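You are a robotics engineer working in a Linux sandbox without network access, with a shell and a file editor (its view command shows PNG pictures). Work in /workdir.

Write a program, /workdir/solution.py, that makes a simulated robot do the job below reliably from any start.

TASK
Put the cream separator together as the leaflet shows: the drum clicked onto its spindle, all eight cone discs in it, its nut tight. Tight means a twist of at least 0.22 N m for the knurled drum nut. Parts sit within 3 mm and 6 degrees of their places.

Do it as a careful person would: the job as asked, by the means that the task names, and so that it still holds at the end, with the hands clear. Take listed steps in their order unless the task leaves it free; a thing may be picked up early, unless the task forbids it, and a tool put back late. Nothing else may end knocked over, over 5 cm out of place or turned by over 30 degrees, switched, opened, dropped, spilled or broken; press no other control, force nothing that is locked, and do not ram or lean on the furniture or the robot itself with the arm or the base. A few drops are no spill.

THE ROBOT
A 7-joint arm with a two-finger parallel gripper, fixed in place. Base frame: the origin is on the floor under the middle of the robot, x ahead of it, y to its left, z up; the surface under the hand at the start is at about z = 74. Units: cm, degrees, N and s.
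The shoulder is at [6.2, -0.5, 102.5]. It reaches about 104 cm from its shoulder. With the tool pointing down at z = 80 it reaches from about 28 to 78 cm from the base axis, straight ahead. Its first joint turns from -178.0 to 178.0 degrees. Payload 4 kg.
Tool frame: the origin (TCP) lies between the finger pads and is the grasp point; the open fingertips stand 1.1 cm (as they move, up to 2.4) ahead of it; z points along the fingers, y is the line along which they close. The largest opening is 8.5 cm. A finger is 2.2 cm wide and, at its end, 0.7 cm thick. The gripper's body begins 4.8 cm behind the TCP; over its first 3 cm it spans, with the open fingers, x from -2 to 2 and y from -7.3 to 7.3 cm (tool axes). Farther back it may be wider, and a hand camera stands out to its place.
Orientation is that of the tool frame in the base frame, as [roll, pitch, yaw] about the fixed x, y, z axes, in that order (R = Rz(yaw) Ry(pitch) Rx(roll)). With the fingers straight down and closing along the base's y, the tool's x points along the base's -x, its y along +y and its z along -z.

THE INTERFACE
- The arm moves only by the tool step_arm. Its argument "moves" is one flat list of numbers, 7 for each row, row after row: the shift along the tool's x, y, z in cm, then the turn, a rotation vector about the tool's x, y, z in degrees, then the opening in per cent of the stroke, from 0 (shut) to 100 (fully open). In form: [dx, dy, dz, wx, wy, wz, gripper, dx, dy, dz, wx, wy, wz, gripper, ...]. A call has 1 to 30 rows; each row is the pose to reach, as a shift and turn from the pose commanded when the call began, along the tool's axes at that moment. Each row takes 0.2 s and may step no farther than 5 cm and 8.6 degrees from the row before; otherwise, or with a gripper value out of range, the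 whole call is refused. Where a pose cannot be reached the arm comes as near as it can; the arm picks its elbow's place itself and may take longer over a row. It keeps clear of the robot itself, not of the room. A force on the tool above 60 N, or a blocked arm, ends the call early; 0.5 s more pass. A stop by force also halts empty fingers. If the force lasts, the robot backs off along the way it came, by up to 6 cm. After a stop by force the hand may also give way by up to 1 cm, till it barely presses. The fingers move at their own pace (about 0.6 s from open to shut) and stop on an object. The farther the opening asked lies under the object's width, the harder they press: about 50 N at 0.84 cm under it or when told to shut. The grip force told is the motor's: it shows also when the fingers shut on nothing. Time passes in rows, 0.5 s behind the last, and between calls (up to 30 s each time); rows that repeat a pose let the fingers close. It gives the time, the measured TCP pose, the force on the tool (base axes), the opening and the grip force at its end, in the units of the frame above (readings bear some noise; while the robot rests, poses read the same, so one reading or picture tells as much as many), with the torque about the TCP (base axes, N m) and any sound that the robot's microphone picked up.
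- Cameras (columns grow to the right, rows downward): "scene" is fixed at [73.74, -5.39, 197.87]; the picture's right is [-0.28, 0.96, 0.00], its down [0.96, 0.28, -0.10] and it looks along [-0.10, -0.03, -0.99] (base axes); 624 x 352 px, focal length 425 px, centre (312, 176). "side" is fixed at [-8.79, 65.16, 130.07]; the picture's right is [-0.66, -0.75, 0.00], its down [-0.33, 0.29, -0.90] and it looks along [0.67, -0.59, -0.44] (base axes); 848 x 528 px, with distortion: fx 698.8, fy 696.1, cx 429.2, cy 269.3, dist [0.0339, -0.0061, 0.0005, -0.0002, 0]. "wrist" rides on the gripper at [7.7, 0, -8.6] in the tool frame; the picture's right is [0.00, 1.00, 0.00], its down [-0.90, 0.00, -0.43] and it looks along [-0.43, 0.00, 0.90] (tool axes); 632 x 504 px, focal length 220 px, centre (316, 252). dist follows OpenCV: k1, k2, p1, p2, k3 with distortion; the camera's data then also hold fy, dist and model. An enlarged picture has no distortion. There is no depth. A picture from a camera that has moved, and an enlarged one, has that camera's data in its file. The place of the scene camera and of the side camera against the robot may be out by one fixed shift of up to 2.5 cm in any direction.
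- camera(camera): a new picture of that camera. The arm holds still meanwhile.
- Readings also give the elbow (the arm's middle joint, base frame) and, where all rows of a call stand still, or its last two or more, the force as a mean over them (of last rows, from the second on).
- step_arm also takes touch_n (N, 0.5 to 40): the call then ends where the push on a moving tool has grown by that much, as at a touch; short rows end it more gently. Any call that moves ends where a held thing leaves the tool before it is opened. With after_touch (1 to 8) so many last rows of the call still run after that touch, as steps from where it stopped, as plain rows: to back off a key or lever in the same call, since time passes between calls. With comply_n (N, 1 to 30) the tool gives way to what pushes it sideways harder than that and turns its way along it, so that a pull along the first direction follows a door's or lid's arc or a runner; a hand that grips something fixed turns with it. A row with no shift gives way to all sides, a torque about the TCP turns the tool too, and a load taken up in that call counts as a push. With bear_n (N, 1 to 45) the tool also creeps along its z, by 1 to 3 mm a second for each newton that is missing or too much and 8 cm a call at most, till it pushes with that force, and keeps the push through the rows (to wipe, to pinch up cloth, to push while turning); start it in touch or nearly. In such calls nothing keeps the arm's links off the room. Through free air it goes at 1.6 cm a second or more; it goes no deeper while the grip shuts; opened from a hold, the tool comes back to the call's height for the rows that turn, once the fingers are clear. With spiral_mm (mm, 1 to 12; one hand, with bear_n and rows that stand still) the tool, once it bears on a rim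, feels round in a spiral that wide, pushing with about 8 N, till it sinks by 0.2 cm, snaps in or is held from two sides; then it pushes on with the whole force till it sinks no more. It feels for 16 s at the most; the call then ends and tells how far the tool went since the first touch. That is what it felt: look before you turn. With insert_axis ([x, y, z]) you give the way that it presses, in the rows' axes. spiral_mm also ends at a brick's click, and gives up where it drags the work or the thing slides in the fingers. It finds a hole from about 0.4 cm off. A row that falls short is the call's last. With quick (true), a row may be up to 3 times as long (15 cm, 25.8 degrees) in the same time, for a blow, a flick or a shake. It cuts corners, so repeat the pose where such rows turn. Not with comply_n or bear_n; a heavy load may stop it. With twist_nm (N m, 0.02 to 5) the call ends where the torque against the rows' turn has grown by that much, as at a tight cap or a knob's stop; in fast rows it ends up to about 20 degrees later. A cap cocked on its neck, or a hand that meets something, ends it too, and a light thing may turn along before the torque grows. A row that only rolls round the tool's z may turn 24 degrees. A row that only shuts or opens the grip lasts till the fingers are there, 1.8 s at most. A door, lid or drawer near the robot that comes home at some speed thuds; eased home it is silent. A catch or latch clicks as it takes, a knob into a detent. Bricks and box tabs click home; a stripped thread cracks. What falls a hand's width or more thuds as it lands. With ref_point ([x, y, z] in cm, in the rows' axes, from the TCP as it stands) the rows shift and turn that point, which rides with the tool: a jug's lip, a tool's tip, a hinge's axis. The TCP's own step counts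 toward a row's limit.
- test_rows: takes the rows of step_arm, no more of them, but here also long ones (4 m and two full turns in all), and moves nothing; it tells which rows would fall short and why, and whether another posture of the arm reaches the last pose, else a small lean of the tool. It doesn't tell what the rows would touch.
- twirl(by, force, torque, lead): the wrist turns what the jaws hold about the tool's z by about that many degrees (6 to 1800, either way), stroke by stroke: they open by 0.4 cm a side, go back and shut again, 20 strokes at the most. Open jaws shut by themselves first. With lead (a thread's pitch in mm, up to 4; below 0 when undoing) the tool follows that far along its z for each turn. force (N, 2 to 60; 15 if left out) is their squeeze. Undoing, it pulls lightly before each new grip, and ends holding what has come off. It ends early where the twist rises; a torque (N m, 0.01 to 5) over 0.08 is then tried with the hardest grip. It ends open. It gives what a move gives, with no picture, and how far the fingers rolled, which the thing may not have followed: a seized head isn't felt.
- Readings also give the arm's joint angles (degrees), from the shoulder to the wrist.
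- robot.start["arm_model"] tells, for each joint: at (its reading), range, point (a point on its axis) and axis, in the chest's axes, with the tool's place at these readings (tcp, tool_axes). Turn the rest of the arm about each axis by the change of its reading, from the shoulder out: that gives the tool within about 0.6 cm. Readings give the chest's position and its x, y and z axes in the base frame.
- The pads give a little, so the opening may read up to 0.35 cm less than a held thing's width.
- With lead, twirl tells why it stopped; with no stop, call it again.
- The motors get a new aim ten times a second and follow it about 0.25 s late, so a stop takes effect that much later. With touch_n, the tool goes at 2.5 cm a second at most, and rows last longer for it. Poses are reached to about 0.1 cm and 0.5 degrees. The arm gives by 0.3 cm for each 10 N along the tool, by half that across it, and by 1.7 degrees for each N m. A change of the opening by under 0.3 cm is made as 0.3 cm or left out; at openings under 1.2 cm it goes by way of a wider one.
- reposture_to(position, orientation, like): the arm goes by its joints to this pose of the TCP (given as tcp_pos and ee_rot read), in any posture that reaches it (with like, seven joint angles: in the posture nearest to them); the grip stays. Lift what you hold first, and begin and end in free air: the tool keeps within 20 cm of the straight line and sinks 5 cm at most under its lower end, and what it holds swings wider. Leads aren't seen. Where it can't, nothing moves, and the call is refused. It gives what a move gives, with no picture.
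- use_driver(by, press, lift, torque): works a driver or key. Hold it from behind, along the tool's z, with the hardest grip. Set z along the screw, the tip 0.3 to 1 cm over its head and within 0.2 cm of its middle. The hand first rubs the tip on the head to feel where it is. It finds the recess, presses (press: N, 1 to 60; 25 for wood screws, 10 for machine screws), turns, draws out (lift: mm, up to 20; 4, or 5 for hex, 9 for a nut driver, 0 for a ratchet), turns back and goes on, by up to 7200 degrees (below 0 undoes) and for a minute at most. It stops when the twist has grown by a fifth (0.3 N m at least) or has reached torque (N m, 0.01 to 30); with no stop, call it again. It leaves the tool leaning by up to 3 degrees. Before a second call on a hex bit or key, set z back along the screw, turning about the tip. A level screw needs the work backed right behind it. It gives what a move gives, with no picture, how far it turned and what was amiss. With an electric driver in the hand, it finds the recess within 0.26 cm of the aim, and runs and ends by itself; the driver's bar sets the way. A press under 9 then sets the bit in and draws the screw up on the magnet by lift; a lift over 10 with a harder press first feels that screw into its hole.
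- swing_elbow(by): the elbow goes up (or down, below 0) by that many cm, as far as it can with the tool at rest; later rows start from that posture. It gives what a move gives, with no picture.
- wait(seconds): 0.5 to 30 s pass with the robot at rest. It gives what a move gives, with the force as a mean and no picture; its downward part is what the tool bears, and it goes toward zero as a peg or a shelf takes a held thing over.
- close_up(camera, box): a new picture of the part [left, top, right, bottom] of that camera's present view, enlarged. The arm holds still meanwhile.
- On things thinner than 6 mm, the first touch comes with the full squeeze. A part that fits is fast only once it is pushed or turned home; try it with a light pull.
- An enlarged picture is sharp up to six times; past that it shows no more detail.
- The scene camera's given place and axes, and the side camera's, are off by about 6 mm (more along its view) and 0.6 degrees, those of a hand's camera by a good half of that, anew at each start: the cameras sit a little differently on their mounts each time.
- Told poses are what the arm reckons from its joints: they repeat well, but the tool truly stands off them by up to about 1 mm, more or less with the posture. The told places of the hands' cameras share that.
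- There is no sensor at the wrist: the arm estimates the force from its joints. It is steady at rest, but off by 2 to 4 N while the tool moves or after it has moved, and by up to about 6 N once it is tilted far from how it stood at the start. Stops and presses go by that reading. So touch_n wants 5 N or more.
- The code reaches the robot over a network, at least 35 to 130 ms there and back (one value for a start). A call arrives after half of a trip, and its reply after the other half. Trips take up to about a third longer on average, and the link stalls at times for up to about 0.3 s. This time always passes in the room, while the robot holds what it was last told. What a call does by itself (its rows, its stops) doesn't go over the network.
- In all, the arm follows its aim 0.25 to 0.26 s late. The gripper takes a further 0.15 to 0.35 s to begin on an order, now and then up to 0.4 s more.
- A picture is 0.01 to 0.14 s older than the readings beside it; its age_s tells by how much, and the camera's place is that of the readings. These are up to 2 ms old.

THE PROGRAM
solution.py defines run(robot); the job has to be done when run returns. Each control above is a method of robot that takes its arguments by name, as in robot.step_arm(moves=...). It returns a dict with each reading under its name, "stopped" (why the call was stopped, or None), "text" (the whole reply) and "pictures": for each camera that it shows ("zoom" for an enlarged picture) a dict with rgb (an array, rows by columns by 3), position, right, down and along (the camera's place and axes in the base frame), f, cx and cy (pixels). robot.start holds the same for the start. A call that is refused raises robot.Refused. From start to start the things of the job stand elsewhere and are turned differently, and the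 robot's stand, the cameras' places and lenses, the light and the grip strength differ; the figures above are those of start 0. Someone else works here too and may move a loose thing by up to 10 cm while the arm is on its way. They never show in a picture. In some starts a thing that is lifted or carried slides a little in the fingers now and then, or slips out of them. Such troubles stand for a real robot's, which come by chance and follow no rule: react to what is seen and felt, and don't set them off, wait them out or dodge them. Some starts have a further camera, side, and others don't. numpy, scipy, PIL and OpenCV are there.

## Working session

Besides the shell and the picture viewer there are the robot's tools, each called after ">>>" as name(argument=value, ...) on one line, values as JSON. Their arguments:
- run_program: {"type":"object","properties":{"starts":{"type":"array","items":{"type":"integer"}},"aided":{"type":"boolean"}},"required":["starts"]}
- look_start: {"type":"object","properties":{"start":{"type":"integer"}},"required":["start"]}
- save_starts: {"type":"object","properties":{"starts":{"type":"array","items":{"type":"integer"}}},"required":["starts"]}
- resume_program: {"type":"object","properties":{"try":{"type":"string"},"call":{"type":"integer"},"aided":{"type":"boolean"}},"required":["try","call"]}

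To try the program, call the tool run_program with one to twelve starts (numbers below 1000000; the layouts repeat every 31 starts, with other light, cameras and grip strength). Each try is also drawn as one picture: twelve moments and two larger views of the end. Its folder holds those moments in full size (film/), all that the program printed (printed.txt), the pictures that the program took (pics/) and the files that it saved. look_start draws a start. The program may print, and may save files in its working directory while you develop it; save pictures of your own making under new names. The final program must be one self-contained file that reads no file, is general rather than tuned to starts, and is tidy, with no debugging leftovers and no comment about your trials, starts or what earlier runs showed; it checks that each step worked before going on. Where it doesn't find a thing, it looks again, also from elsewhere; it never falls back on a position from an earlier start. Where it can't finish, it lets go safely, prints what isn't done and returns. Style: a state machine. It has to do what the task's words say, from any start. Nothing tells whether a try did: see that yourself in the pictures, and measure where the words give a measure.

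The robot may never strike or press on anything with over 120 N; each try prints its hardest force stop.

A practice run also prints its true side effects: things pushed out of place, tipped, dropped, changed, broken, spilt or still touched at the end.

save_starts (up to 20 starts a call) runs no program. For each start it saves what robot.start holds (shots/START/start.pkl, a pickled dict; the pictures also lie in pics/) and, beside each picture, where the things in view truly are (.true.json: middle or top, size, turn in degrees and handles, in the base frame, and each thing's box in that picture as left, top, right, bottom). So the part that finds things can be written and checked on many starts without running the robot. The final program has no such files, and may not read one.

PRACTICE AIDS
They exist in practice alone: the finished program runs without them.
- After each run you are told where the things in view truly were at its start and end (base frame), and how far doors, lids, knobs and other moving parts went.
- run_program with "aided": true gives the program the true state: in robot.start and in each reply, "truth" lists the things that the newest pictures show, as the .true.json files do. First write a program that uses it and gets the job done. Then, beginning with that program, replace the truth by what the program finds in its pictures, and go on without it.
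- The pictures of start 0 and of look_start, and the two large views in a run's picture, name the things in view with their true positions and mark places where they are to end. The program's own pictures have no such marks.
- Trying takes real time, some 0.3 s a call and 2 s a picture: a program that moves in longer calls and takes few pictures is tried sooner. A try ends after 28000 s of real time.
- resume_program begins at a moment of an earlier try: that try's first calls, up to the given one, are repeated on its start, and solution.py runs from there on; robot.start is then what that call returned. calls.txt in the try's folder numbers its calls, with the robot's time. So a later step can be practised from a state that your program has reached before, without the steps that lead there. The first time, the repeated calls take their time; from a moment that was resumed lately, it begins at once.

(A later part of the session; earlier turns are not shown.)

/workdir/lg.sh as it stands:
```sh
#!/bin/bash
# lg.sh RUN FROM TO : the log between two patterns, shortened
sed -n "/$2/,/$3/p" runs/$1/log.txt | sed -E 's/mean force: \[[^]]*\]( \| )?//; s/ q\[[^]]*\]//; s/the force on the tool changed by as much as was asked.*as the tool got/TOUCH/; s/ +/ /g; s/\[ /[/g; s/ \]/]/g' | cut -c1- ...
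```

```bash
cd /workdir && grep hand-tcp runs/014_start2/log.txt | head -2; for r in 014_start2 014_start14; do echo $r; W=150 ./lg.sh $r "^SET cone" "^RE" | grep -E "TOUCH|SET|fit|RE|STOP" | sed 's/fit cone disc//; s/stopped in//; s/{.touch_n.: 6.5}//' | head -34; done
```

```text
  hand-tcp [-0.02  0.11  0.02]
  hand-tcp [-0.    0.14 -0.02]
014_start2
SET cone disc (c101)
  i[34] sup 0.98 n124 p[63.15 -2.76 20.4] rel[-0.16 0.01 20.37] moved[-0.07 0.11 0.04] tilt 0.2
RELEASE cone disc (c104)
SET cone disc (c120)
  i[40] sup 0.98 n112 p[63.27 -2.61 20.42] rel[-0.04 0.15 20.39] moved[-0.08 0.08 0.04] tilt 0.4
 c125 t249 step_28  p[63.24 -2.64 17.81] e[0.03 0.03 3.17] 0.2 F[0 0 0] w5.29/28  row 18: TOUCH
  i[41] sup 0.96 n112 p[63.26 -2.62 17.54] rel[-0.05 0.15 17.52] moved[-0.09 0.1 0.02] tilt 0.2
 c131 t255 step_23  p[63.18 -2.61 17.8] e[-0.02 0.05 3.12] 0.3 F[2 -1 0] w5.29/26  row 13: TOUCH
  i[42] sup 0.96 n112 p[63.17 -2.69 17.51] rel[-0.14 0.08 17.49] moved[-0.1 0.12 0.01] tilt 0.2
 c135 t261 step_24  p[63.3 -2.66 17.81] e[-0.03 0. 3.17] 0.4 F[1 -2 1] w5.29/27  row 15: TOUCH
  i[43] sup 0.97 n112 p[63.28 -2.77 17.54] rel[-0.04 0. 17.51] moved[-0.13 0.12 0.03] tilt 0.4
 c139 t266 step_24  p[63.14 -2.63 17.79] e[0.06 0.03 3.15] 0.6 F[1 -2 2] w5.29/27  row 14: TOUCH
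  i[44] sup 0.96 n112 p[63.13 -2.7 17.53] rel[-0.18 0.06 17.5] moved[-0.08 0.09 0.01] tilt 0.3
 c143 t272 step_23  p[63.23 -2.49 17.79] e[0.02 0.05 3.12] 0.4 F[1 -1 -1] w5.29/27  row 15: TOUCH
  i[45] sup 0.96 n112 p[63.22 -2.49 17.54] rel[-0.09 0.28 17.52] moved[-0.1 0.11 0.] tilt 0.3
RELEASE cone disc (c149)
SET cone disc (c165)
  i[51] sup 0.98 n125 p[63.28 -2.74 20.33] rel[-0.03 0.03 20.31] moved[-0.1 0.1 0.04] tilt 0.6
 c169 t312 step_28  p[63.09 -2.66 17.87] e[0.07 0.01 3.34] 0.4 F[0 -1 -2] w5.29/30  row 19: TOUCH
  i[52] sup 0.97 n125 p[63.22 -2.63 17.47] rel[-0.09 0.14 17.45] moved[-0.09 0.13 0.02] tilt 0.2
 c173 t318 step_23  p[63.03 -2.75 16.88] e[0.01 -0.08 2.35] 0.3 F[2 -4 -2] w5.29/30  row 17: TOUCH
  i[53] sup 0.98 n123 p[63.23 -2.62 16.54] rel[-0.08 0.15 16.52] moved[-0.06 0.08 -0.] tilt 0.2
 c179 t324 step_16  p[63.18 -2.69 17.89] e[0.04 -0.01 3.32] 0.3 F[1 -3 -1] w5.29/31  row 8: TOUCH
  i[54] sup 0.98 n123 p[63.4 -2.66 17.47] rel[0.09 0.11 17.45] moved[-0.09 0.1 -0.02] tilt 0.1
 c183 t329 step_23  p[62.9 -2.63 17.89] e[0. 0.04 3.35] 0.4 F[0 -2 0] w5.29/31  row 13: TOUCH
  i[55] sup 0.95 n126 p[63.09 -2.6 17.56] rel[-0.22 0.17 17.54] moved[-0.07 0.11 0.01] tilt 0.9
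 c187 t334 step_21  p[63.02 -2.56 17.89] e[0.02 -0.01 3.39] 0.3 F[1 -3 -1] w5.29/31  row 11: TOUCH
  i[56] sup 0.98 n125 p[63.18 -2.57 17.48] rel[-0.13 0.2 17.45] moved[-0.08 0.11 0.01] tilt 0.1
RELEASE cone disc (c193)
SET cone disc (c209)
  i[62] sup 0.74 n110 p[63.09 -2.67 20.5] rel[-0.23 0.1 20.47] moved[-0.22 0.1 0.1] tilt 0.4
  i[62] sup 0.77 n115 p[62.75 -2.75 20.47] rel[-0.57 0.02 20.44] moved[0.05 0.07 -0.08] tilt 3.9
  i[62] sup 0.81 n114 p[62.79 -2.77 20.38] rel[-0.52 0. 20.36] moved[0.09 0.05 -0.02] tilt 0.8
  i[62] sup 0.78 n116 p[62.77 -2.75 20.67] rel[-0.54 0.02 20.64] moved[0.08 0.07 -0.02] tilt 7.5
014_start14
SET cone disc (c77)
  i[26] sup 0.99 n124 p[58.63 12.26 20.53] rel[0.13 0.07 20.48] moved[0.11 0.08 0.03] tilt 0.6
 c80 t172 step_30  p[58.05 12.02 17.73] e[-0.01 -0.02 5.21] 0.1 F[-2 -1 -1] w5.31/37  row 19: TOUCH
  i[27] sup 1.00 n124 p[58.61 12.23 17.53] rel[0.12 0.04 17.48] moved[0.14 0.08 0.03] tilt 0.3
 c84 t178 step_30  p[58.12 12.04 17.73] e[0.06 -0. 6.11] 0.3 F[-2 -1 -2] w5.31/38  row 13: TOUCH
  i[28] sup 1.00 n124 p[58.66 12.25 17.49] rel[0.16 0.07 17.44] moved[0.13 0.07 0.02] tilt 0.0
 c89 t184 step_30  p[58.19 12.03 17.72] e[0. -0.01 6.06] 0.3 F[0 -1 0] w5.31/37  row 14: TOUCH
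  i[29] sup 1.00 n124 p[58.78 12.23 17.52] rel[0.28 0.04 17.47] moved[0.14 0.04 0.02] tilt 0.2
RELEASE cone disc (c93)
SET cone disc (c110)
  i[35] sup 1.00 n110 p[58.64 12.23 20.44] rel[0.14 0.04 20.38] moved[0.09 0.03 -0.01] tilt 0.3
 c114 t226 step_27  p[58.61 12.21 17.9] e[-0.03 -0.02 3.13] 0.4 F[-1 0 0] w5.31/33  row 19: TOUCH
  i[36] sup 1.00 n110 p[58.68 12.33 17.53] rel[0.18 0.15 17.48] moved[0.09 0.06 -0.04] tilt 0.2
 c118 t231 step_24  p[58.6 12.23 17.9] e[-0.03 0. 3.17] 0.5 F[-1 -1 0] w5.31/33  row 13: TOUCH
  i[37] sup 1.00 n111 p[58.58 12.25 17.52] rel[0.09 0.06 17.46] moved[0.1 0.05 -0.] tilt 0.4
 c122 t237 step_23  p[58.75 12.23 17.91] e[-0. 0. 3.18] 0.2 F[-2 1 0] w5.31/33  row 13: TOUCH
  i[38] sup 1.00 n111 p[58.73 12.28 17.51] rel[0.23 0.09 17.46] moved[0.11 0.04 -0.] tilt 0.1
 c126 t242 step_24  p[58.56 12.24 17.86] e[0.04 0.01 3.13] 0.3 F[-1 2 1] w5.31/34  row 13: TOUCH
  i[39] sup 1.00 n111 p[58.52 12.22 17.52] rel[0.02 0.04 17.47] moved[0.12 0.03 0.01] tilt 0.1
 c131 t248 step_23  p[58.6 12.35 17.88] e[-0.04 0. 3.14] 0.2 F[-2 0 0] w5.31/34  row 14: TOUCH
  i[40] sup 1.00 n111 p[58.61 12.35 17.52] rel[0.11 0.17 17.47] moved[0.13 0.04 -0.] tilt 0.0
 c135 t254 step_23  p[58.64 12.1 17.91] e[0.01 -0. 3.14] 0.2 F[-2 0 -1] w5.31/34  row 14: TOUCH
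RECOVER cone disc (c136)
```

```bash
cd /workdir && grep -vE "^  c[0-9]|near|headed|hand-tcp" runs/014_start0/log.txt | cut -c1-150 | sed -E 's/ +/ /g; s/rel\[[^]]*\] moved/mv/' | sed -n '4,75p'
```

```text
 mount [-0.05 -0.1 -0.34] [-0.17 -0.11 -0.13] housing [58.45 -2.92 74.04] label 180 [('milk tank', [46.0, -57.0], 0), ('milk spout', [75.0, -11.0], 
CHOOSE drum base (c20)
 fit drum base i[10, 11] sup 0.67 n537 p[ 59.02 -21.88 4.08] mv[ 0.18 -0.05 0.03] tilt 106.2
PLAN drum base (c24)
 plan final=False side 180 lean 106 r0 | [ 57.72 -27.6 78.08] side 180 drop 0.0 rise 4.0 cost 1.1 0.7 cpu 0.6
APPROACH drum base (c24)
 fit drum base i[13] sup 0.72 n156 p[ 59.05 -21.93 4.1 ] mv[ 0.02 -0.05 0.02] tilt 106.2
 fit drum base i[13, 14] sup 0.70 n301 p[ 59.01 -21.93 4.14] mv[ 0.07 -0.09 0.04] tilt 106.2
GRASP drum base (c31)
 fit drum base i[15] sup 0.75 n73 p[ 58.97 -21.92 10.13] mv[0.04 0. 0.06] tilt 105.6
 fit drum base i[15] sup 0.64 n73 p[ 58.54 -20.62 12.63] mv[ 0.01 -0.03 0.03] tilt 126.1
 fit drum base i[15] sup 0.72 n75 p[ 58.54 -20.88 12.21] mv[-0.08 -0.03 0.01] tilt 122.4
 fit drum base i[15] sup 0.65 n74 p[ 58.59 -21.13 11.78] mv[-0.1 -0.04 0.02] tilt 118.6
 held [ 0.05 -0.19 0.06] 1.0
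CARRY drum base (c37)
SET drum base (c38)
 fit drum base i[16] sup 0.46 n89 p[ 57.86 -27.61 8.08] mv[0.05 0. 0.05] tilt 106.4
 fit drum base i[16] sup 0.59 n75 p[ 58.33 -26.32 10.37] mv[ 0. -0.02 -0.01] tilt 126.5
 fit drum base i[16] sup 0.58 n81 p[ 58.17 -26.57 9.96] mv[-0.05 -0.01 -0.01] tilt 123.5
 fit drum base i[16] sup 0.59 n86 p[ 58.05 -26.71 9.52] mv[-0.09 0.09 -0.03] tilt 118.5
PRINT set: the drum base does not sit right in the fingers
RECOVER drum base (c39)
SURVEY drum base (c43)
 fit drum nut i[17, 18, 19, 20, 21] sup 0.44 n385 p[ 57.09 -25.88 -0.01] mv[-0.02 -0.04 -0.01] tilt 0.4
 fit drum nut i[17, 18, 19, 20, 21] sup 0.45 n386 p[ 57.08 -25.87 1.29] mv[-0.03 -0.03 0.01] tilt 179.5
 fit drum base i[17, 18, 19, 20, 21] sup 0.53 n1097 p[ 57.57 -27.41 4.13] mv[ 0.01 -0.14 0.05] tilt 106.5
 mount [-0.05 -0.1 -0.34] [-0.17 -0.11 -0.13] housing [58.45 -2.92 74.04] label 180 [('milk tank', [46.0, -57.0], 0), ('milk spout', [75.0, -11.0], 
CHOOSE drum base (c54)
PRINT choose: the drum base was not found
RECOVER drum base (c54)
SURVEY drum base (c55)
 fit drum nut i[22, 23, 24, 25, 26, 27] sup 0.42 n453 p[54.7 28.23 0.84] mv[-0.03 0.17 0.04] tilt 0.3
 fit drum nut i[22, 23, 24, 25, 26, 27] sup 0.44 n450 p[54.7 28.21 2.15] mv[-0.04 0.15 0.07] tilt 179.6
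 fit drum nut i[22, 23, 24, 25, 26, 27] sup 0.41 n403 p[56.38 28.11 2.7 ] mv[ 0.01 -0.13 0. ] tilt 90.1
 fit drum nut i[22, 23, 24, 25, 26, 27] sup 0.46 n163 p[ 71.6 -41.29 -0.02] mv[ 0.41 0.29 -0.02] tilt 0.1
 fit drum nut i[22, 23, 24, 25, 26, 27] sup 0.47 n265 p[ 70.42 -40.18 1.9 ] mv[0.17 0.08 0. ] tilt 90.0
 fit drum base i[22, 23, 24, 25, 26, 27] sup 0.48 n1295 p[ 57.59 -27.37 4.1 ] mv[-0.04 -0.02 0.02] tilt 106.5
 mount [-0.05 -0.1 -0.34] [-0.17 -0.11 -0.13] housing [58.45 -2.92 74.04] label 180 [('milk tank', [46.0, -57.0], 0), ('milk spout', [75.0, -11.0], 
CHOOSE drum base (c68)
 fit drum base i[28, 29] sup 0.66 n549 p[ 57.58 -27.42 4.16] mv[-0.01 -0.04 0.06] tilt 106.7
PLAN drum base (c73)
 plan final=False side 180 lean 82 r0 | [ 60. -22. 74.] side 135 drop 0.0 rise 4.0 cost 2.5 12.0 cpu 0.3
APPROACH drum base (c73)
 fit drum base i[31] sup 0.69 n240 p[ 57.62 -27.42 4.21] mv[-0.06 -0.11 0.05] tilt 106.5
 colour 0.75
 fit drum base i[31, 32] sup 0.76 n428 p[ 57.64 -27.36 4.27] mv[-0.07 -0.14 0.06] tilt 106.3
GRASP drum base (c79)
 fit drum base i[33] sup 0.98 n91 p[ 57.75 -27.22 10.38] mv[0.07 0.15 0.07] tilt 107.3
 held [ 0.15 -0.09 -0.1 ] 0.6
CARRY drum base (c85)
SET drum base (c87)
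 fit drum base i[34] sup 0.84 n89 p[ 60.11 -22.21 3.98] mv[ 0.17 -0.23 0.05] tilt 1.0
 fit drum base i[34] sup 0.67 n84 p[ 58.5 -20.62 3.6 ] mv[-0.07 0.04 0.06] tilt 19.6
 fit drum base i[34] sup 0.84 n91 p[ 59.96 -22.04 3.97] mv[ 0.05 -0.09 0.08] tilt 2.4
 fit drum base i[34] sup 0.98 n90 p[ 60. -22.17 4.12] mv[-0.07 -0.07 0.07] tilt 0.3
 held [ 0.18 -0.1 -0.12] 0.4
RELEASE drum base (c90)
CHECK drum base (c92)
 fit drum base i[35] sup 0.90 n200 p[ 60.07 -22.28 0.1 ] mv[-0.03 0.02 0.1 ] tilt 0.1
 fit drum base i[36, 37] sup 0.93 n696 p[ 60.17 -22.39 -0.07] mv[-0.03 0.01 -0.07] tilt 0.1
PLAN drum base (c98)
 plan final=True side 150 lean 0 r0 | [58.45 -2.92 80.34] side 180 drop 0.0 rise 5.5 cost 0.3 0.3 cpu 0.1
APPROACH drum base (c98)
 fit drum base i[39] sup 0.98 n343 p[ 60.23 -22.43 0.1 ] mv[ 0.07 -0.04 0.16] tilt 0.1
 fit drum base i[39, 40] sup 0.97 n686 p[ 60.24 -22.43 0.08] mv[ 0.01 -0. -0.01] tilt 0.0
GRASP drum base (c104)
 fit drum base i[41] sup 0.97 n237 p[ 60.23 -22.5 6.06] mv[-0.01 0.05 -0.03] tilt 0.3
 held [-0.15 -0.06 0.02] 0.4
CARRY drum base (c110)
SET drum base (c111)
 fit drum base i[42] sup 0.96 n238 p[58.5 -3. 11.8] mv[ 0.12 -0.18 0. ] tilt 0.1
 held [-0.16 -0.07 0.05] 0.3
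```

```bash
cd /workdir && wc -l src/*.py && cat src/p1_shapes.py src/p2_vision.py
```

```text
   47 src/dev0.py
   28 src/dev1.py
  363 src/p1_shapes.py
  250 src/p2_vision.py
  299 src/p3_survey.py
  162 src/p4_arm.py
  184 src/p5_plan.py
  371 src/p6_job.py
   69 src/z_debug.py
 1773 total
"""Assembles the cream separator as its leaflet shows.

Every part is a body of revolution. The hand camera finds the parts by their round edges, measures
how each one sits in the fingers and checks where it ends up. Units: cm, degrees, N.
"""
import itertools
from dataclasses import dataclass, field, replace
from enum import Enum, auto
from functools import lru_cache

import cv2
import numpy as np
from scipy import ndimage
from scipy.spatial.transform import Rotation

TABLE = 74.0
FULL_OPENING = 8.52
UP = np.array([0.0, 0.0, 1.0])
DOWN = np.diag([-1.0, 1.0, -1.0])


class Setback(Exception):
    """A step did not work; it may be tried again."""


# ---------------------------------------------------------------- geometry

def about_z(angle):
    c, s = np.cos(np.radians(angle)), np.sin(np.radians(angle))
    return np.array([[c, -s, 0], [s, c, 0], [0, 0, 1.0]])


def about_y(angle):
    c, s = np.cos(np.radians(angle)), np.sin(np.radians(angle))
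    return np.array([[c, 0, s], [0, 1.0, 0], [-s, 0, c]])


def turn(vector):
    return Rotation.from_rotvec(vector, degrees=True).as_matrix()


def turn_vector(matrix):
    return Rotation.from_matrix(matrix).as_rotvec(degrees=True)


def unit(vector):
    return vector / np.maximum(np.linalg.norm(vector, axis=-1, keepdims=True), 1e-9)


def wrap(angle):
    return (angle + 180.0) % 360.0 - 180.0


def bearing(vector):
    return np.degrees(np.arctan2(vector[1], vector[0]))


def angle_between(a, b):
    return np.degrees(np.arccos(np.clip(a @ b, -1, 1)))


def swing(a, b):
    """The shortest turn that takes direction a to direction b."""
    return turn(unit(np.cross(a, b)) * angle_between(a, b))


def circle(radius, height, angles):
    angles = np.radians(angles)
    return np.stack([radius * np.cos(angles), radius * np.sin(angles), np.full(len(angles), height)], 1)


@dataclass(frozen=True, eq=False)
class Pose:
    R: np.ndarray
    p: np.ndarray

    def __mul__(self, other):
        return Pose(self.R @ other.R, self.R @ other.p + self.p)

    @property
    def axis(self):
        return self.R[:, 2]

    @property
    def tilt(self):
        return angle_between(self.axis, UP)

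    def inverse(self):
        return Pose(self.R.T, -self.R.T @ self.p)

    def to_world(self, points):
        return np.asarray(points) @ self.R.T + self.p

    def to_local(self, points):
        return (np.asarray(points) - self.p) @ self.R

    def shifted(self, shift):
        return Pose(self.R, self.p + shift)

    def raised(self, height):
        return self.shifted(height * UP)

    def spun(self, angle):
        return Pose(self.R @ about_z(angle), self.p)

    def about(self, point):
        """The same turn, made about a point."""
        return self.shifted(point - self.R @ point)

    def gap(self, other):
        """Distance and angle to another pose."""
        return np.linalg.norm(other.p - self.p), np.linalg.norm(turn_vector(self.R.T @ other.R))

    def toward(self, other, share):
        return Pose(self.R @ turn(share * turn_vector(self.R.T @ other.R)), self.p + share * (other.p - self.p))


def upright(x, y, z, yaw=0.0):
    return Pose(about_z(yaw), np.array([x, y, z], float))


# ---------------------------------------------------------------- the parts

@dataclass(eq=False)
class Block:
    """A box that stands on the level of its pose."""
    pose: Pose
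    size: tuple

    def corners(self):
        return self.pose.to_world(np.array(list(itertools.product((-0.5, 0.5), (-0.5, 0.5), (0, 1)))) * self.size)

    def long_edges(self):
        """Points on the two upper edges that run along its x."""
        return self.pose.to_world(np.array(list(itertools.product(np.arange(-0.48, 0.5, 0.25 / self.size[0]), (-0.5, 0.5), [1]))) * self.size)

    def distance(self, points):
        beyond = np.abs(self.pose.to_local(points) - self.size[2] / 2 * UP) - np.array(self.size) / 2
        return np.linalg.norm(np.maximum(beyond, 0), axis=-1) + np.minimum(beyond.max(-1), 0)


@dataclass(frozen=True)
class Grip:
    """Where the pads take a part: across it, or by its wall at a radius."""
    height: float           # of the place of contact over the part's foot
    width: float
    bite: float             # how far the fingertips reach past that place
    squeeze: float = 1.0    # how far under the width the jaws are driven
    radius: float = 0.0
    gap: float = 0.6        # between the part and each open finger
    corner: float = 0.0     # how far that place lies off the middle of a leaning pad, toward its lower corner
    leans: tuple = (0, 8, 16, 24, 32, 40)

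    @property
    def open(self):
        return min(self.width + 2 * self.gap, FULL_OPENING)


@dataclass(eq=False)
class Nose:
    """What tells a part's heading: points that show a colour, and points beside them that do not."""
    colour: str
    on: np.ndarray
    beside: np.ndarray


@dataclass(eq=False)
class Shape:
    """A body of revolution, in (radius, height) pairs from the middle of its foot."""
    name: str
    outline: list                                  # its section
    marks: list = field(default_factory=list)      # the round edges that show best from above
    rims: list = field(default_factory=list)       # further round edges
    flanks: list = field(default_factory=list)     # straight sides, whose silhouettes show
    colour: str = 'steel'
    patch: tuple = (0.0, 0.0)                      # a circle that shows the colour
    grips: list = field(default_factory=list)
    blocks: list = field(default_factory=list)     # what sticks out of it
    nose: Nose = None

    CELL = 0.04
    BORDER = 3.0

    def __post_init__(self):
        section = np.array(self.outline, float)
        self.radius, self.height = section.max(0)
        cells = np.zeros((int((self.height + 2 * self.BORDER) / self.CELL),
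                          int((self.radius + self.BORDER) / self.CELL)), np.uint8)
        cv2.fillPoly(cells, [np.round((section + [0, self.BORDER]) / self.CELL).astype(np.int32)], 1)
        self.field = self.CELL * (ndimage.distance_transform_edt(cells == 0) - ndimage.distance_transform_edt(cells))
        self.skin = np.concatenate([circle(r, z, np.arange(0, 360, 30 if r > 2 else 90)) for r, z in self.hull()]
                                   + [block.corners() for block in self.blocks])

    def hull(self):
        """Points along the outer side of the section, 2 cm apart at most."""
        corners = cv2.convexHull(np.float32(self.outline))[:, 0]
        return [a + (b - a) * share for a, b in zip(corners, np.roll(corners, -1, 0))
                for share in np.arange(0, 1, 1 / np.ceil(np.linalg.norm(b - a) / 2))]

    def rests(self):
        """The poses in which it can rest on a level at z = 0: upright, upside down and on its longest side."""
        corners = cv2.convexHull(np.float32(self.outline))[:, 0]
        a, b = max(((a, b) for a, b in zip(corners, np.roll(corners, -1, 0)) if min(a[0], b[0]) > 0 and a[1] != b[1]),
                   key=lambda side: np.linalg.norm(side[1] - side[0]))
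        lying = about_y(90 - np.degrees(np.arctan((b[0] - a[0]) / (b[1] - a[1]))))
        return [Pose(R, -(self.skin @ R[2]).min() * UP) for R in (np.eye(3), about_y(180), lying)]

    def distance(self, points):
        """Signed distance of points, given in the part's frame, from its surface."""
        rows = (points[..., 2] + self.BORDER) / self.CELL
        cols = np.hypot(points[..., 0], points[..., 1]) / self.CELL
        near_rows = np.clip(rows, 0, self.field.shape[0] - 1)
        near_cols = np.minimum(cols, self.field.shape[1] - 1)
        beyond = self.CELL * np.hypot(rows - near_rows, cols - near_cols)
        distance = self.field[np.rint(near_rows).astype(int), np.rint(near_cols).astype(int)] + 0.9 * beyond
        return np.min([distance] + [block.distance(points) for block in self.blocks], axis=0)


def post(name, radius, height):
    return Shape(name, [(0, 0), (radius, 0), (radius, height), (0, height)])


def seat_lip(top):
    """The stepped rim of a stacking part, from its outer wall over to its inner wall."""
    return [(6.05, top - 0.9), (6.72, top - 0.9), (6.72, top), (6.42, top), (6.26, top - 0.28),
            (6.26, top - 0.8), (5.7, top - 0.8)]


def channel(colour, floor):
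    """A spout's channel, as an obstacle and as a sign of its heading."""
    def strips(*sides):
        return np.array([(x, y, floor + 0.6) for x in np.arange(7.5, 10.3, 0.4) for y in sides])
    return dict(blocks=[Block(upright(8.3, 0, floor), (4.6, 2.0, 1.2))],
                nose=Nose(colour, strips(-0.9, -0.6, -0.2, 0.2, 0.6, 0.9), strips(-2, -1.6, -1.3, 1.3, 1.6, 2)))


def cone_disc(top):
    return [(0.86, top), (1.24, top), (1.38, top - 0.14), (1.38, 1.72), (2.72, 0.35), (2.72, 0), (2.3, 0), (0.86, 1.5)]


HOUSING = Shape(
    'housing',
    [(0, 0), (7.55, 0), (7.55, 1), (6.8, 6), (6.8, 10.32), (6.42, 10.32), (6.26, 10.05), (6.26, 9.5), (5.6, 9.5),
     (5.6, 6), (1.1, 6), (1.1, 6.28), (0.5, 6.28), (0.5, 7.72), (0.36, 7.86), (0, 7.86)],
    marks=[(6.8, 10.32), (5.6, 9.5), (1.1, 6.28)], rims=[(0.36, 7.86)], colour='ivory', patch=(5.9, 9.5),
    blocks=[Block(upright(0, 0, 0, 90), (18.8, 2.3, 0.6))],
    nose=Nose('red', *(np.concatenate([circle(6.85, z, angles) for z in (6.9, 7.3, 7.7, 8.1)])
                       for angles in (np.arange(-37, 38, 2), np.r_[-57:-38:2, 39:58:2]))))
DRUM = Shape(
    'drum base',
    [(0, 1.9), (0.55, 1.9), (0.55, 0), (1.35, 0), (1.35, 1.8), (3.15, 1.8), (3.15, 0), (3.55, 0), (3.55, 2.4),
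     (2.8, 2.4), (2.8, 2.85), (2.3, 2.85), (1.2, 4.6), (0.78, 4.6), (0.78, 11.7), (0.58, 11.7), (0.58, 12.48),
     (0.48, 12.6), (0, 12.6)],
    marks=[(3.55, 2.4), (2.8, 2.85), (2.3, 2.85), (1.2, 4.6)], rims=[(3.55, 0), (0.78, 11.7), (0.48, 12.6)],
    flanks=[((3.55, 0), (3.55, 2.4)), ((2.3, 2.85), (1.2, 4.6)), ((0.78, 4.6), (0.78, 11.7))], patch=(3.2, 2.4),
    grips=[Grip(8.5, 1.56, 1.5, leans=(0, 8, 16)), Grip(7.2, 1.56, 1.0, leans=tuple(range(42, 107, 8)))])
RING = Shape(
    'rubber ring', [(2.98, 0), (3.55, 0), (3.55, 0.5), (2.98, 0.5)],
    marks=[(3.55, 0.5), (2.98, 0.5)], rims=[(3.55, 0), (2.98, 0)], colour='red', patch=(3.27, 0.5),
    grips=[Grip(0.25, 0.75, 0.4, radius=3.24, gap=0.35, corner=0.5, leans=(36, 40, 44))])
DISC = Shape(
    'cone disc', cone_disc(2.2),
    marks=[(0.86, 2.2), (1.26, 2.18), (2.72, 0.35)], rims=[(2.72, 0)], flanks=[((2.72, 0.35), (1.38, 1.72))],
    patch=(1.9, 1.2), grips=[Grip(0.17, 5.44, 0.55, squeeze=0.9)])
NECKED = Shape(
    'necked disc', cone_disc(3.7),
    marks=[(0.86, 3.7), (1.26, 3.68), (2.72, 0.33)], rims=[(2.72, 0)],
    flanks=[((2.72, 0.35), (1.38, 1.72)), ((1.38, 1.72), (1.38, 3.56))], colour='red', patch=(2.1, 1.0),
    grips=[Grip(2.8, 2.76, 0.8, squeeze=0.5)])
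HOOD = Shape(
    'drum hood', [(3.1, 0), (3.4, 0), (3.4, 5.3), (1.8, 7.48), (1.8, 8.8), (1.48, 8.8), (1.48, 7.2), (3.1, 5.1)],
    marks=[(1.8, 8.8), (1.48, 8.8), (3.4, 5.3)], rims=[(1.8, 7.48), (3.4, 0)],
    flanks=[((3.4, 0), (3.4, 5.3)), ((3.4, 5.3), (1.8, 7.48))], patch=(1.64, 8.8),
    grips=[Grip(8.2, 3.6, 0.55)])
NUT = Shape(
    'drum nut', [(0.64, 0), (1.9, 0), (1.9, 1.28), (0.64, 1.28)],
    marks=[(1.9, 1.28), (0.64, 1.28)], rims=[(1.9, 0), (0.64, 0)], colour='brass', patch=(1.3, 1.28),
    grips=[Grip(0.75, 3.8, 0.5)])
MILK = Shape(
    'milk spout', [(5.7, 0), (6.05, 0)] + seat_lip(8.4) + [(5.7, 5.5), (2.28, 7.4), (2.28, 7.1), (5.7, 5.2)],
    marks=[(6.72, 8.4), (5.7, 7.6), (2.28, 7.4)], rims=[(6.05, 0)], flanks=[((6.05, 0), (6.05, 7.5))],
    colour='blue', patch=(3.6, 6.7), grips=[Grip(7.6, 1.02, 0.9, radius=6.21)], **channel('blue', 5.3))
CREAM = Shape(
    'cream spout', [(2.28, 0), (6.05, 0)] + seat_lip(3.6) + [(5.7, 0.3), (2.28, 0.3)],
    marks=[(6.72, 3.6), (5.7, 2.8), (2.28, 0.28)], rims=[(6.05, 0)], colour='yellow', patch=(3.6, 0.3),
    grips=[Grip(2.8, 1.02, 1.3, radius=6.21)], **channel('yellow', 0.9))
CHAMBER = Shape(
    'float chamber',
    [(0, 0), (6.05, 0)] + seat_lip(3.8) + [(5.7, 0.3), (2.94, 0.3), (2.94, 1), (2.66, 1), (2.66, 0.3), (0, 0.3)],
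    marks=[(6.72, 3.8), (6.08, 3.02), (2.94, 1)], rims=[(2.66, 1), (6.05, 0)], colour='white', patch=(4.0, 0.3),
    grips=[Grip(3.0, 1.02, 1.3, radius=6.21)])
FLOAT = Shape(
    'float', [(0, 0), (2.2, 0), (2.4, 0.2), (2.4, 2), (2.2, 2.2), (0, 2.2)],
    marks=[(2.4, 2.0)], rims=[(2.2, 2.2), (2.4, 0.2)], flanks=[((2.4, 0.2), (2.4, 2))],
    colour='orange', patch=(1.2, 2.2), grips=[Grip(1.5, 4.8, 0.5, squeeze=0.4)])
TANK = Shape(
    'milk tank',
    [(0, 0), (6.05, 0), (6.05, 1.1), (8.15, 3.85), (8.15, 8.5), (7.9, 8.5), (7.9, 3.9), (5.7, 1.1), (5.7, 0.3),
     (0.9, 0.3), (0.9, 1.8), (0.75, 1.9), (0.6, 1.8), (0.6, 0.3), (0, 0.3)],
    marks=[(8.15, 8.45), (7.9, 8.5), (0.8, 1.85)], rims=[(8.15, 3.85)], colour='white', patch=(3.0, 0.3),
    grips=[Grip(7.2, 0.25, 1.8, radius=8.02, gap=0.9)])
PLUG = Shape(
    'plug', [(0, 0), (0.4, 0), (0.52, 0.2), (0.52, 7), (1.1, 7), (1.1, 9.02), (0.9, 9.2), (0, 9.2)],
    marks=[(1.1, 9.02)], rims=[(0.9, 9.2), (1.1, 7)], flanks=[((1.1, 7), (1.1, 9.02)), ((0.52, 2.4), (0.52, 7))],
    colour='green', patch=(0.45, 9.2), grips=[Grip(8.1, 2.2, 1.1, squeeze=0.6)])

# The heights over the table at which the parts stand on the board.
BOARD_TOP = 0.8
ON_BOARD = {RING: 1.8, DISC: 2.0, NECKED: 2.0, PLUG: BOARD_TOP}
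PEG, PLUG_HOLDER = post('peg', 0.8, 4.3), post('plug holder', 1.2, 3.0)
RAIL, RAIL_OFFSET = (7.7, 0.5, 1.8), 1.75
TABLE_WIDTH = 130.0
IVORY = np.array([1.04, 1.0, 0.96])     # the housing's colour, without its brightness
LEAFLET_WIDTH, LEAFLET_LENGTH, LEAFLET_LEAN = 42.4, 30.6, 30.0


@dataclass(eq=False)
class Body:
    """A part in a place. A spout's channel and the housing's label lie along its x."""
    shape: Shape
    pose: Pose

    @property
    def middle(self):
        return self.pose.to_world([0, 0, self.shape.height / 2])

    @property
    def top(self):
        return self.pose.to_world(self.shape.skin)[:, 2].max()

    def distance(self, points):
        return self.shape.distance(self.pose.to_local(points))


# ---------------------------------------------------------------- the hand

def fingertip(opening):
    """How far the fingertips stand ahead of the TCP."""
    return np.sqrt(5.75 ** 2 - (3.7 - (FULL_OPENING - opening) / 2) ** 2) - 3.3


@lru_cache(maxsize=64)
def hand_balls(opening):
    """The fingers and the rest of the hand, as two arrays of balls (x, y, z, radius) in the tool frame."""
    tip, half = fingertip(opening), opening / 2
    crank = np.radians(40.06 - 6.9) - np.arcsin((half - 0.56) / 5.75)
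    crank_end = np.array([3.06 + 3.17 * np.cos(crank), -8.35 + 3.17 * np.sin(crank)])
    knuckle, heel = np.array([half + 2.3, tip - 5.0]), np.array([half + 0.76, tip - 4.45])
    fingers, rest = [], []
    for side in (-1, 1):
        for x, back in itertools.product((-0.75, 0, 0.75), (0.35, 1.0, 1.7, 2.4, 3.1)):
            fingers.append((x, side * (half + 0.35), tip - back, 0.35))
            fingers.append((x, side * (half + 0.3 + 0.2 * back), tip - back, 0.35))
        for a, b, wide, radius in ((crank_end, knuckle, 0.6, 0.75), (knuckle, heel, 0.6, 0.75),
                                   (heel, np.array([1.32, -7.75]), 1.35, 0.55)):
            for x, (y, z) in itertools.product((-wide, wide), np.linspace(a, b, 5)):
                rest.append((x, side * y, z, radius))
    rest += [(0, y, -6.4, 1.6) for y in (-1.5, 0, 1.5)]
    rest += [(*point, 1.3) for point in circle(2.6, -9.1, np.arange(0, 360, 45))]
    rest += [(0, 0, z, 4.2) for z in np.arange(-12.5, -29, -3)] + [(0, y, -31, 4.6) for y in (-2, 2)]
    rest += [(-4.4, y, z, 1.4) for y in (-0.7, 0.7) for z in (-9.5, -11, -12.5)]
    rest += [(8.5, 0, -9.9, 2.1), (5.6, 0, -11.6, 0.9)] + [(6.4, y, -16, 2.0) for y in (-3, 0, 3)]
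    return np.array(fingers), np.array(rest)


# ---------------------------------------------------------------- pictures

def told_camera(data):
    left, _, right = np.linalg.svd(np.array([data['right'], data['down'], data['along']], float).T)
    return Pose(left @ right, np.array(data['position'], float))


def tool_pose(reply):
    return Pose(Rotation.from_euler('xyz', reply['ee_rot'], degrees=True).as_matrix(), np.array(reply['tcp_pos'], float))


class Mount:
    """Where the hand camera sits on the tool: as told, and how far it truly stands off that."""

    def __init__(self, reading, picture):
        self.told = tool_pose(reading).inverse() * told_camera(picture)
        self.error = Pose(np.eye(3), np.zeros(3))
        self.gains = np.ones(3, np.float32)     # what takes the cast out of its colours

    @property
    def pose(self):
        return self.told * self.error


class Picture:
    """A picture of the hand camera."""

    def __init__(self, data, mount, opening):
        self.mount = mount
        self.hand = told_camera(data) * mount.told.inverse()
        self.rgb = np.asarray(data['rgb'])[..., :3]
        self.smooth = cv2.GaussianBlur(self.rgb.astype(np.float32), (0, 0), 1.0)
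        self.f = data['f']
        self.centre = np.array([data['cx'], data['cy']]) - 0.5
        self.size = np.array(self.rgb.shape[1::-1])
        self.free = self.free_of_hand(opening)

    @property
    def camera(self):
        return self.hand * self.mount.pose

    def pixels(self, seen):
        return self.centre + self.f * seen[..., :2] / np.maximum(seen[..., 2:], 0.1)

    def project(self, points):
        return self.pixels(self.camera.to_local(points))

    def free_of_hand(self, opening):
        """The mask of the pixels that the fingers leave free."""
        free = np.ones(self.rgb.shape[:2], np.uint8)
        balls = np.concatenate(hand_balls(opening))
        balls = np.concatenate([balls[balls[:, 2] > -8], [(0, y, -6.5, 1.5) for y in np.arange(-6, 6.1)]])
        seen = self.mount.pose.to_local(balls[:, :3])
        for pixel, depth, radius in zip(self.pixels(seen), seen[:, 2], balls[:, 3]):
            if depth > 1:
                cv2.circle(free, tuple(int(v) for v in pixel), int(self.f * (radius + 0.22) / depth) + 1, 0, -1)
        free[:3], free[-3:], free[:, :3], free[:, -3:] = 0, 0, 0, 0
        return free

    def shows(self, pixels):
        return self.lookup(self.free, pixels) > 0

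    def lookup(self, image, pixels):
        at = np.clip(np.rint(pixels), 0, self.size - 1).astype(int)
        return image[at[..., 1], at[..., 0]]

    def sample(self, pixels):
        """Colours at a two-dimensional array of pixel positions."""
        pixels = pixels.astype(np.float32)
        return cv2.remap(self.smooth, pixels[..., 0], pixels[..., 1], cv2.INTER_LINEAR, borderMode=cv2.BORDER_REPLICATE)

    def colours(self, pixels):
        return self.sample(pixels) * self.mount.gains

    def unhidden(self, points, bodies):
        """Which of the points are in view, with the bodies in the way."""
        seen = self.shows(self.project(points))
        rays = points[:, None] + unit(self.camera.p - points)[:, None] * (0.2 * 1.09 ** np.arange(52))[:, None]
        for body in bodies:
            if np.linalg.norm(rays[::4, ::4] - body.middle, axis=2).min() < body.shape.radius + body.shape.height:
                seen &= body.distance(rays).min(1) > -0.07
        return seen


def edge_field(image, floor):
    """Edge strength (0 to 1) and direction, as the cosine and sine of twice its angle."""
    gx, gy = (cv2.Sobel(image, cv2.CV_32F, *order, scale=0.125) for order in ((1, 0), (0, 1)))
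    xx, yy, xy = (gx * gx).sum(2), (gy * gy).sum(2), (gx * gy).sum(2)
    total = xx + yy + floor ** 2
    return (xx - yy) / total, 2 * xy / total


def model_edges(body, eye, spacing=0.25):
    """Points on a body's round edges and silhouettes as seen from the point eye, and their directions."""
    shape, points, directions = body.shape, [], []
    for radius, height in shape.marks + shape.rims:
        count = int(np.clip(2 * np.pi * radius / spacing, 20, 80))
        angles = np.arange(count) * 360 / count
        points.append(circle(radius, height, angles))
        directions.append(circle(1, 0, angles + 90))
    local = body.pose.to_local(eye)
    for (r0, z0), (r1, z1) in shape.flanks:
        cosine = (r0 + (r1 - r0) * (local[2] - z0) / (z1 - z0)) / max(np.hypot(*local[:2]), 1e-6)
        if abs(cosine) < 0.95:
            sides = bearing(local) + np.degrees(np.arccos(cosine)) * np.array([-1, 1])
            for a, b in zip(circle(r0, z0, sides), circle(r1, z1, sides)):
                shares = np.linspace(0.1, 0.9, max(3, int((z1 - z0) / spacing)))
                points.append(a + shares[:, None] * (b - a))
                directions.append(np.tile(unit(b - a), (len(shares), 1)))
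    return body.pose.to_world(np.concatenate(points)), np.concatenate(directions) @ body.pose.R.T


def edge_normals(picture, points, directions):
    along = unit(picture.project(points + 0.01 * directions) - picture.project(points))
    return along[..., ::-1] * [1, -1]


def visible_edges(picture, body, others=(), spacing=0.25):
    """The model's edge points that are in view, with their normals in the picture."""
    points, directions = model_edges(body, picture.camera.p, spacing)
    seen = picture.unhidden(points, [body, *others])
    return points[seen], edge_normals(picture, points, directions)[seen]


def in_view(picture, body, others):
    """The share of a body's main edges that the picture should show."""
    points = body.pose.to_world(np.concatenate([circle(*mark, np.arange(0, 360, 20)) for mark in body.shape.marks]))
    return picture.unhidden(points, others).mean()


def find_edges(picture, points, normals, reach):
    """The offset in pixels of the likeliest edge along each normal, and its weight (0 to 1)."""
    steps = np.arange(-np.ceil(reach) - 2, np.ceil(reach) + 2.1, 0.5)
    lines = picture.project(points)[:, None] + steps[:, None] * normals[:, None]
    aside = 1.5 * (normals[:, ::-1] * [1, -1])[:, None]
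    colours = (picture.sample(lines - aside) + picture.sample(lines) + picture.sample(lines + aside)) / 3
    slope = np.linalg.norm(colours[:, 2:] - colours[:, :-2], axis=2)
    before, here, after = slope[:, :-2], slope[:, 1:-1], slope[:, 2:]
    peak = (here >= before) & (here > after) & (here > 1.5)
    strength = here / (here + 6)
    best = np.argmax(peak * strength * np.exp(-(steps[2:-2] / (reach + 1)) ** 2), axis=1)
    at = np.arange(len(points)), best
    fine = 0.25 * (before[at] - after[at]) / np.minimum(before[at] - 2 * here[at] + after[at], -1e-6)
    return steps[2:-2][best] + np.clip(fine, -0.25, 0.25), peak[at] * strength[at]


@dataclass
class Fit:
    body: Body
    support: float      # the share of the model's edges that the pictures bear out
    count: int          # how many edge points were in view


def fit(body, pictures, slack, others=(), reach=0.4, free_mount=False):
    """Moves a body until its edges lie on those of the pictures.

    slack tells how far it may be off: along its x, y and z, and about its x and y.
    With free_mount the camera's place on the tool is corrected as well.
    """
    first, mount = body.pose, pictures[0].mount
    pivot = Pose(np.eye(3), np.array([0, 0, np.mean([z for _, z in body.shape.marks])]))
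    first_error = mount.error
    spread = np.array([*slack, *([0.5] * 3 + [0.6] * 3 if free_mount else [])], float)

    def poses(state):
        pose = first * pivot * Pose(turn([*state[3:5], 0]), state[:3]) * pivot.inverse()
        return pose, first_error * Pose(turn(state[8:]), state[5:8]) if free_mount else first_error

    state, support, count = np.zeros(len(spread)), 0.0, 0
    for width in np.geomspace(reach, 0.05, 6):
        pose, mount.error = poses(state)
        body = Body(body.shape, pose)
        found = []
        for picture in pictures:
            points, normals = visible_edges(picture, body, others)
            if len(points) >= 8:
                scale = picture.f / picture.camera.to_local(body.middle)[2]
                offsets, weights = find_edges(picture, points, normals, max(2.0, width * scale))
                targets = picture.project(points) + offsets[:, None] * normals
                found.append((picture, pose.to_local(points), normals, targets, weights, max(scale, 15.0)))
        if not found:
            return Fit(body, 0.0, 0)

        def misses(trial):
            trial_pose, error = poses(trial)
            return np.concatenate([
                ((picture.pixels((picture.hand * mount.told * error).to_local(trial_pose.to_world(local))) - targets)
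                 * normals).sum(1) / scale for picture, local, normals, targets, _, scale in found])

        weights = np.concatenate([entry[4] for entry in found])
        for _ in range(3):
            miss = misses(state)
            slopes = np.stack([(misses(state + step) - miss) / 1e-3 for step in 1e-3 * np.eye(len(state))], 1)
            trust = weights / (1 + (miss / (0.5 * width)) ** 2) / (0.1 + width) ** 2
            state -= np.linalg.solve(slopes.T @ (trust[:, None] * slopes) + np.diag(spread ** -2),
                                     slopes.T @ (trust * miss) + state / spread ** 2)
        support, count = np.mean((np.abs(misses(state)) < 0.06) & (weights > 0.25)), len(weights)
    pose, mount.error = poses(state)
    return Fit(Body(body.shape, pose), support, count)


def agreement(picture, points, normals, blur):
    """How well the picture shows edges with these normals at the points, give or take so many cm."""
    depth = picture.camera.to_local(points.reshape(-1, 3).mean(0))[2]
    cosine, sine = blurred_field(picture, blur * picture.f / max(depth, 5.0))
    pixels, nx, ny = picture.project(points), normals[..., 0], normals[..., 1]
    return picture.lookup(cosine, pixels) * (nx * nx - ny * ny) + picture.lookup(sine, pixels) * 2 * nx * ny


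def best_shift(body, pictures, shifts, others=(), blur=0.12):
    """Of the given shifts of a body, the one at which its edges show best, and its score (0 to 1)."""
    total, count = np.zeros(len(shifts)), 0
    for picture in pictures:
        points, normals = visible_edges(picture, body, others, spacing=0.5)
        if len(points) >= 8:
            total += agreement(picture, points + shifts[:, None], normals, blur).sum(1)
            count += len(points)
    best = np.argmax(total)
    return Body(body.shape, body.pose.shifted(shifts[best])), total[best] / max(count, 1)


def line_up(body, pictures):
    """Shifts a body, and the camera on the tool, so that several pictures roughly agree on its place."""
    mount, rows, shifts = pictures[0].mount, [], []
    for picture in pictures:
        camera = picture.camera
        sight = body.middle - camera.p
        across = camera.R[:2, :2] - np.outer(sight[:2], camera.R[2, :2]) / sight[2]
        rows.append(np.c_[np.eye(2), -across])
        shifts.append((best_shift(body, [picture], level_shifts(2.0, 0.1))[0].pose.p - body.pose.p)[:2])
    solution = np.linalg.lstsq(np.concatenate(rows), np.concatenate(shifts), rcond=None)[0]
    mount.error = mount.error * upright(*solution[2:], 0)
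    return Body(body.shape, body.pose.shifted([*solution[:2], 0]))


def blurred_field(picture, width):
    """The picture's edge field, spread over so many pixels."""
    width = max(1, int(round(width)))
    cache = picture.__dict__.setdefault('fields', {})
    if width not in cache:
        parts = edge_field(picture.smooth, 3.0)
        cache[width] = [cv2.GaussianBlur(part, (0, 0), width) * picture.free * max(1.0, width / 2) for part in parts]
    return cache[width]


def level_shifts(reach, step):
    steps = np.arange(-reach, reach + step / 2, step)
    return np.array([(x, y, 0.0) for x in steps for y in steps if np.hypot(x, y) <= reach + step / 2])
```

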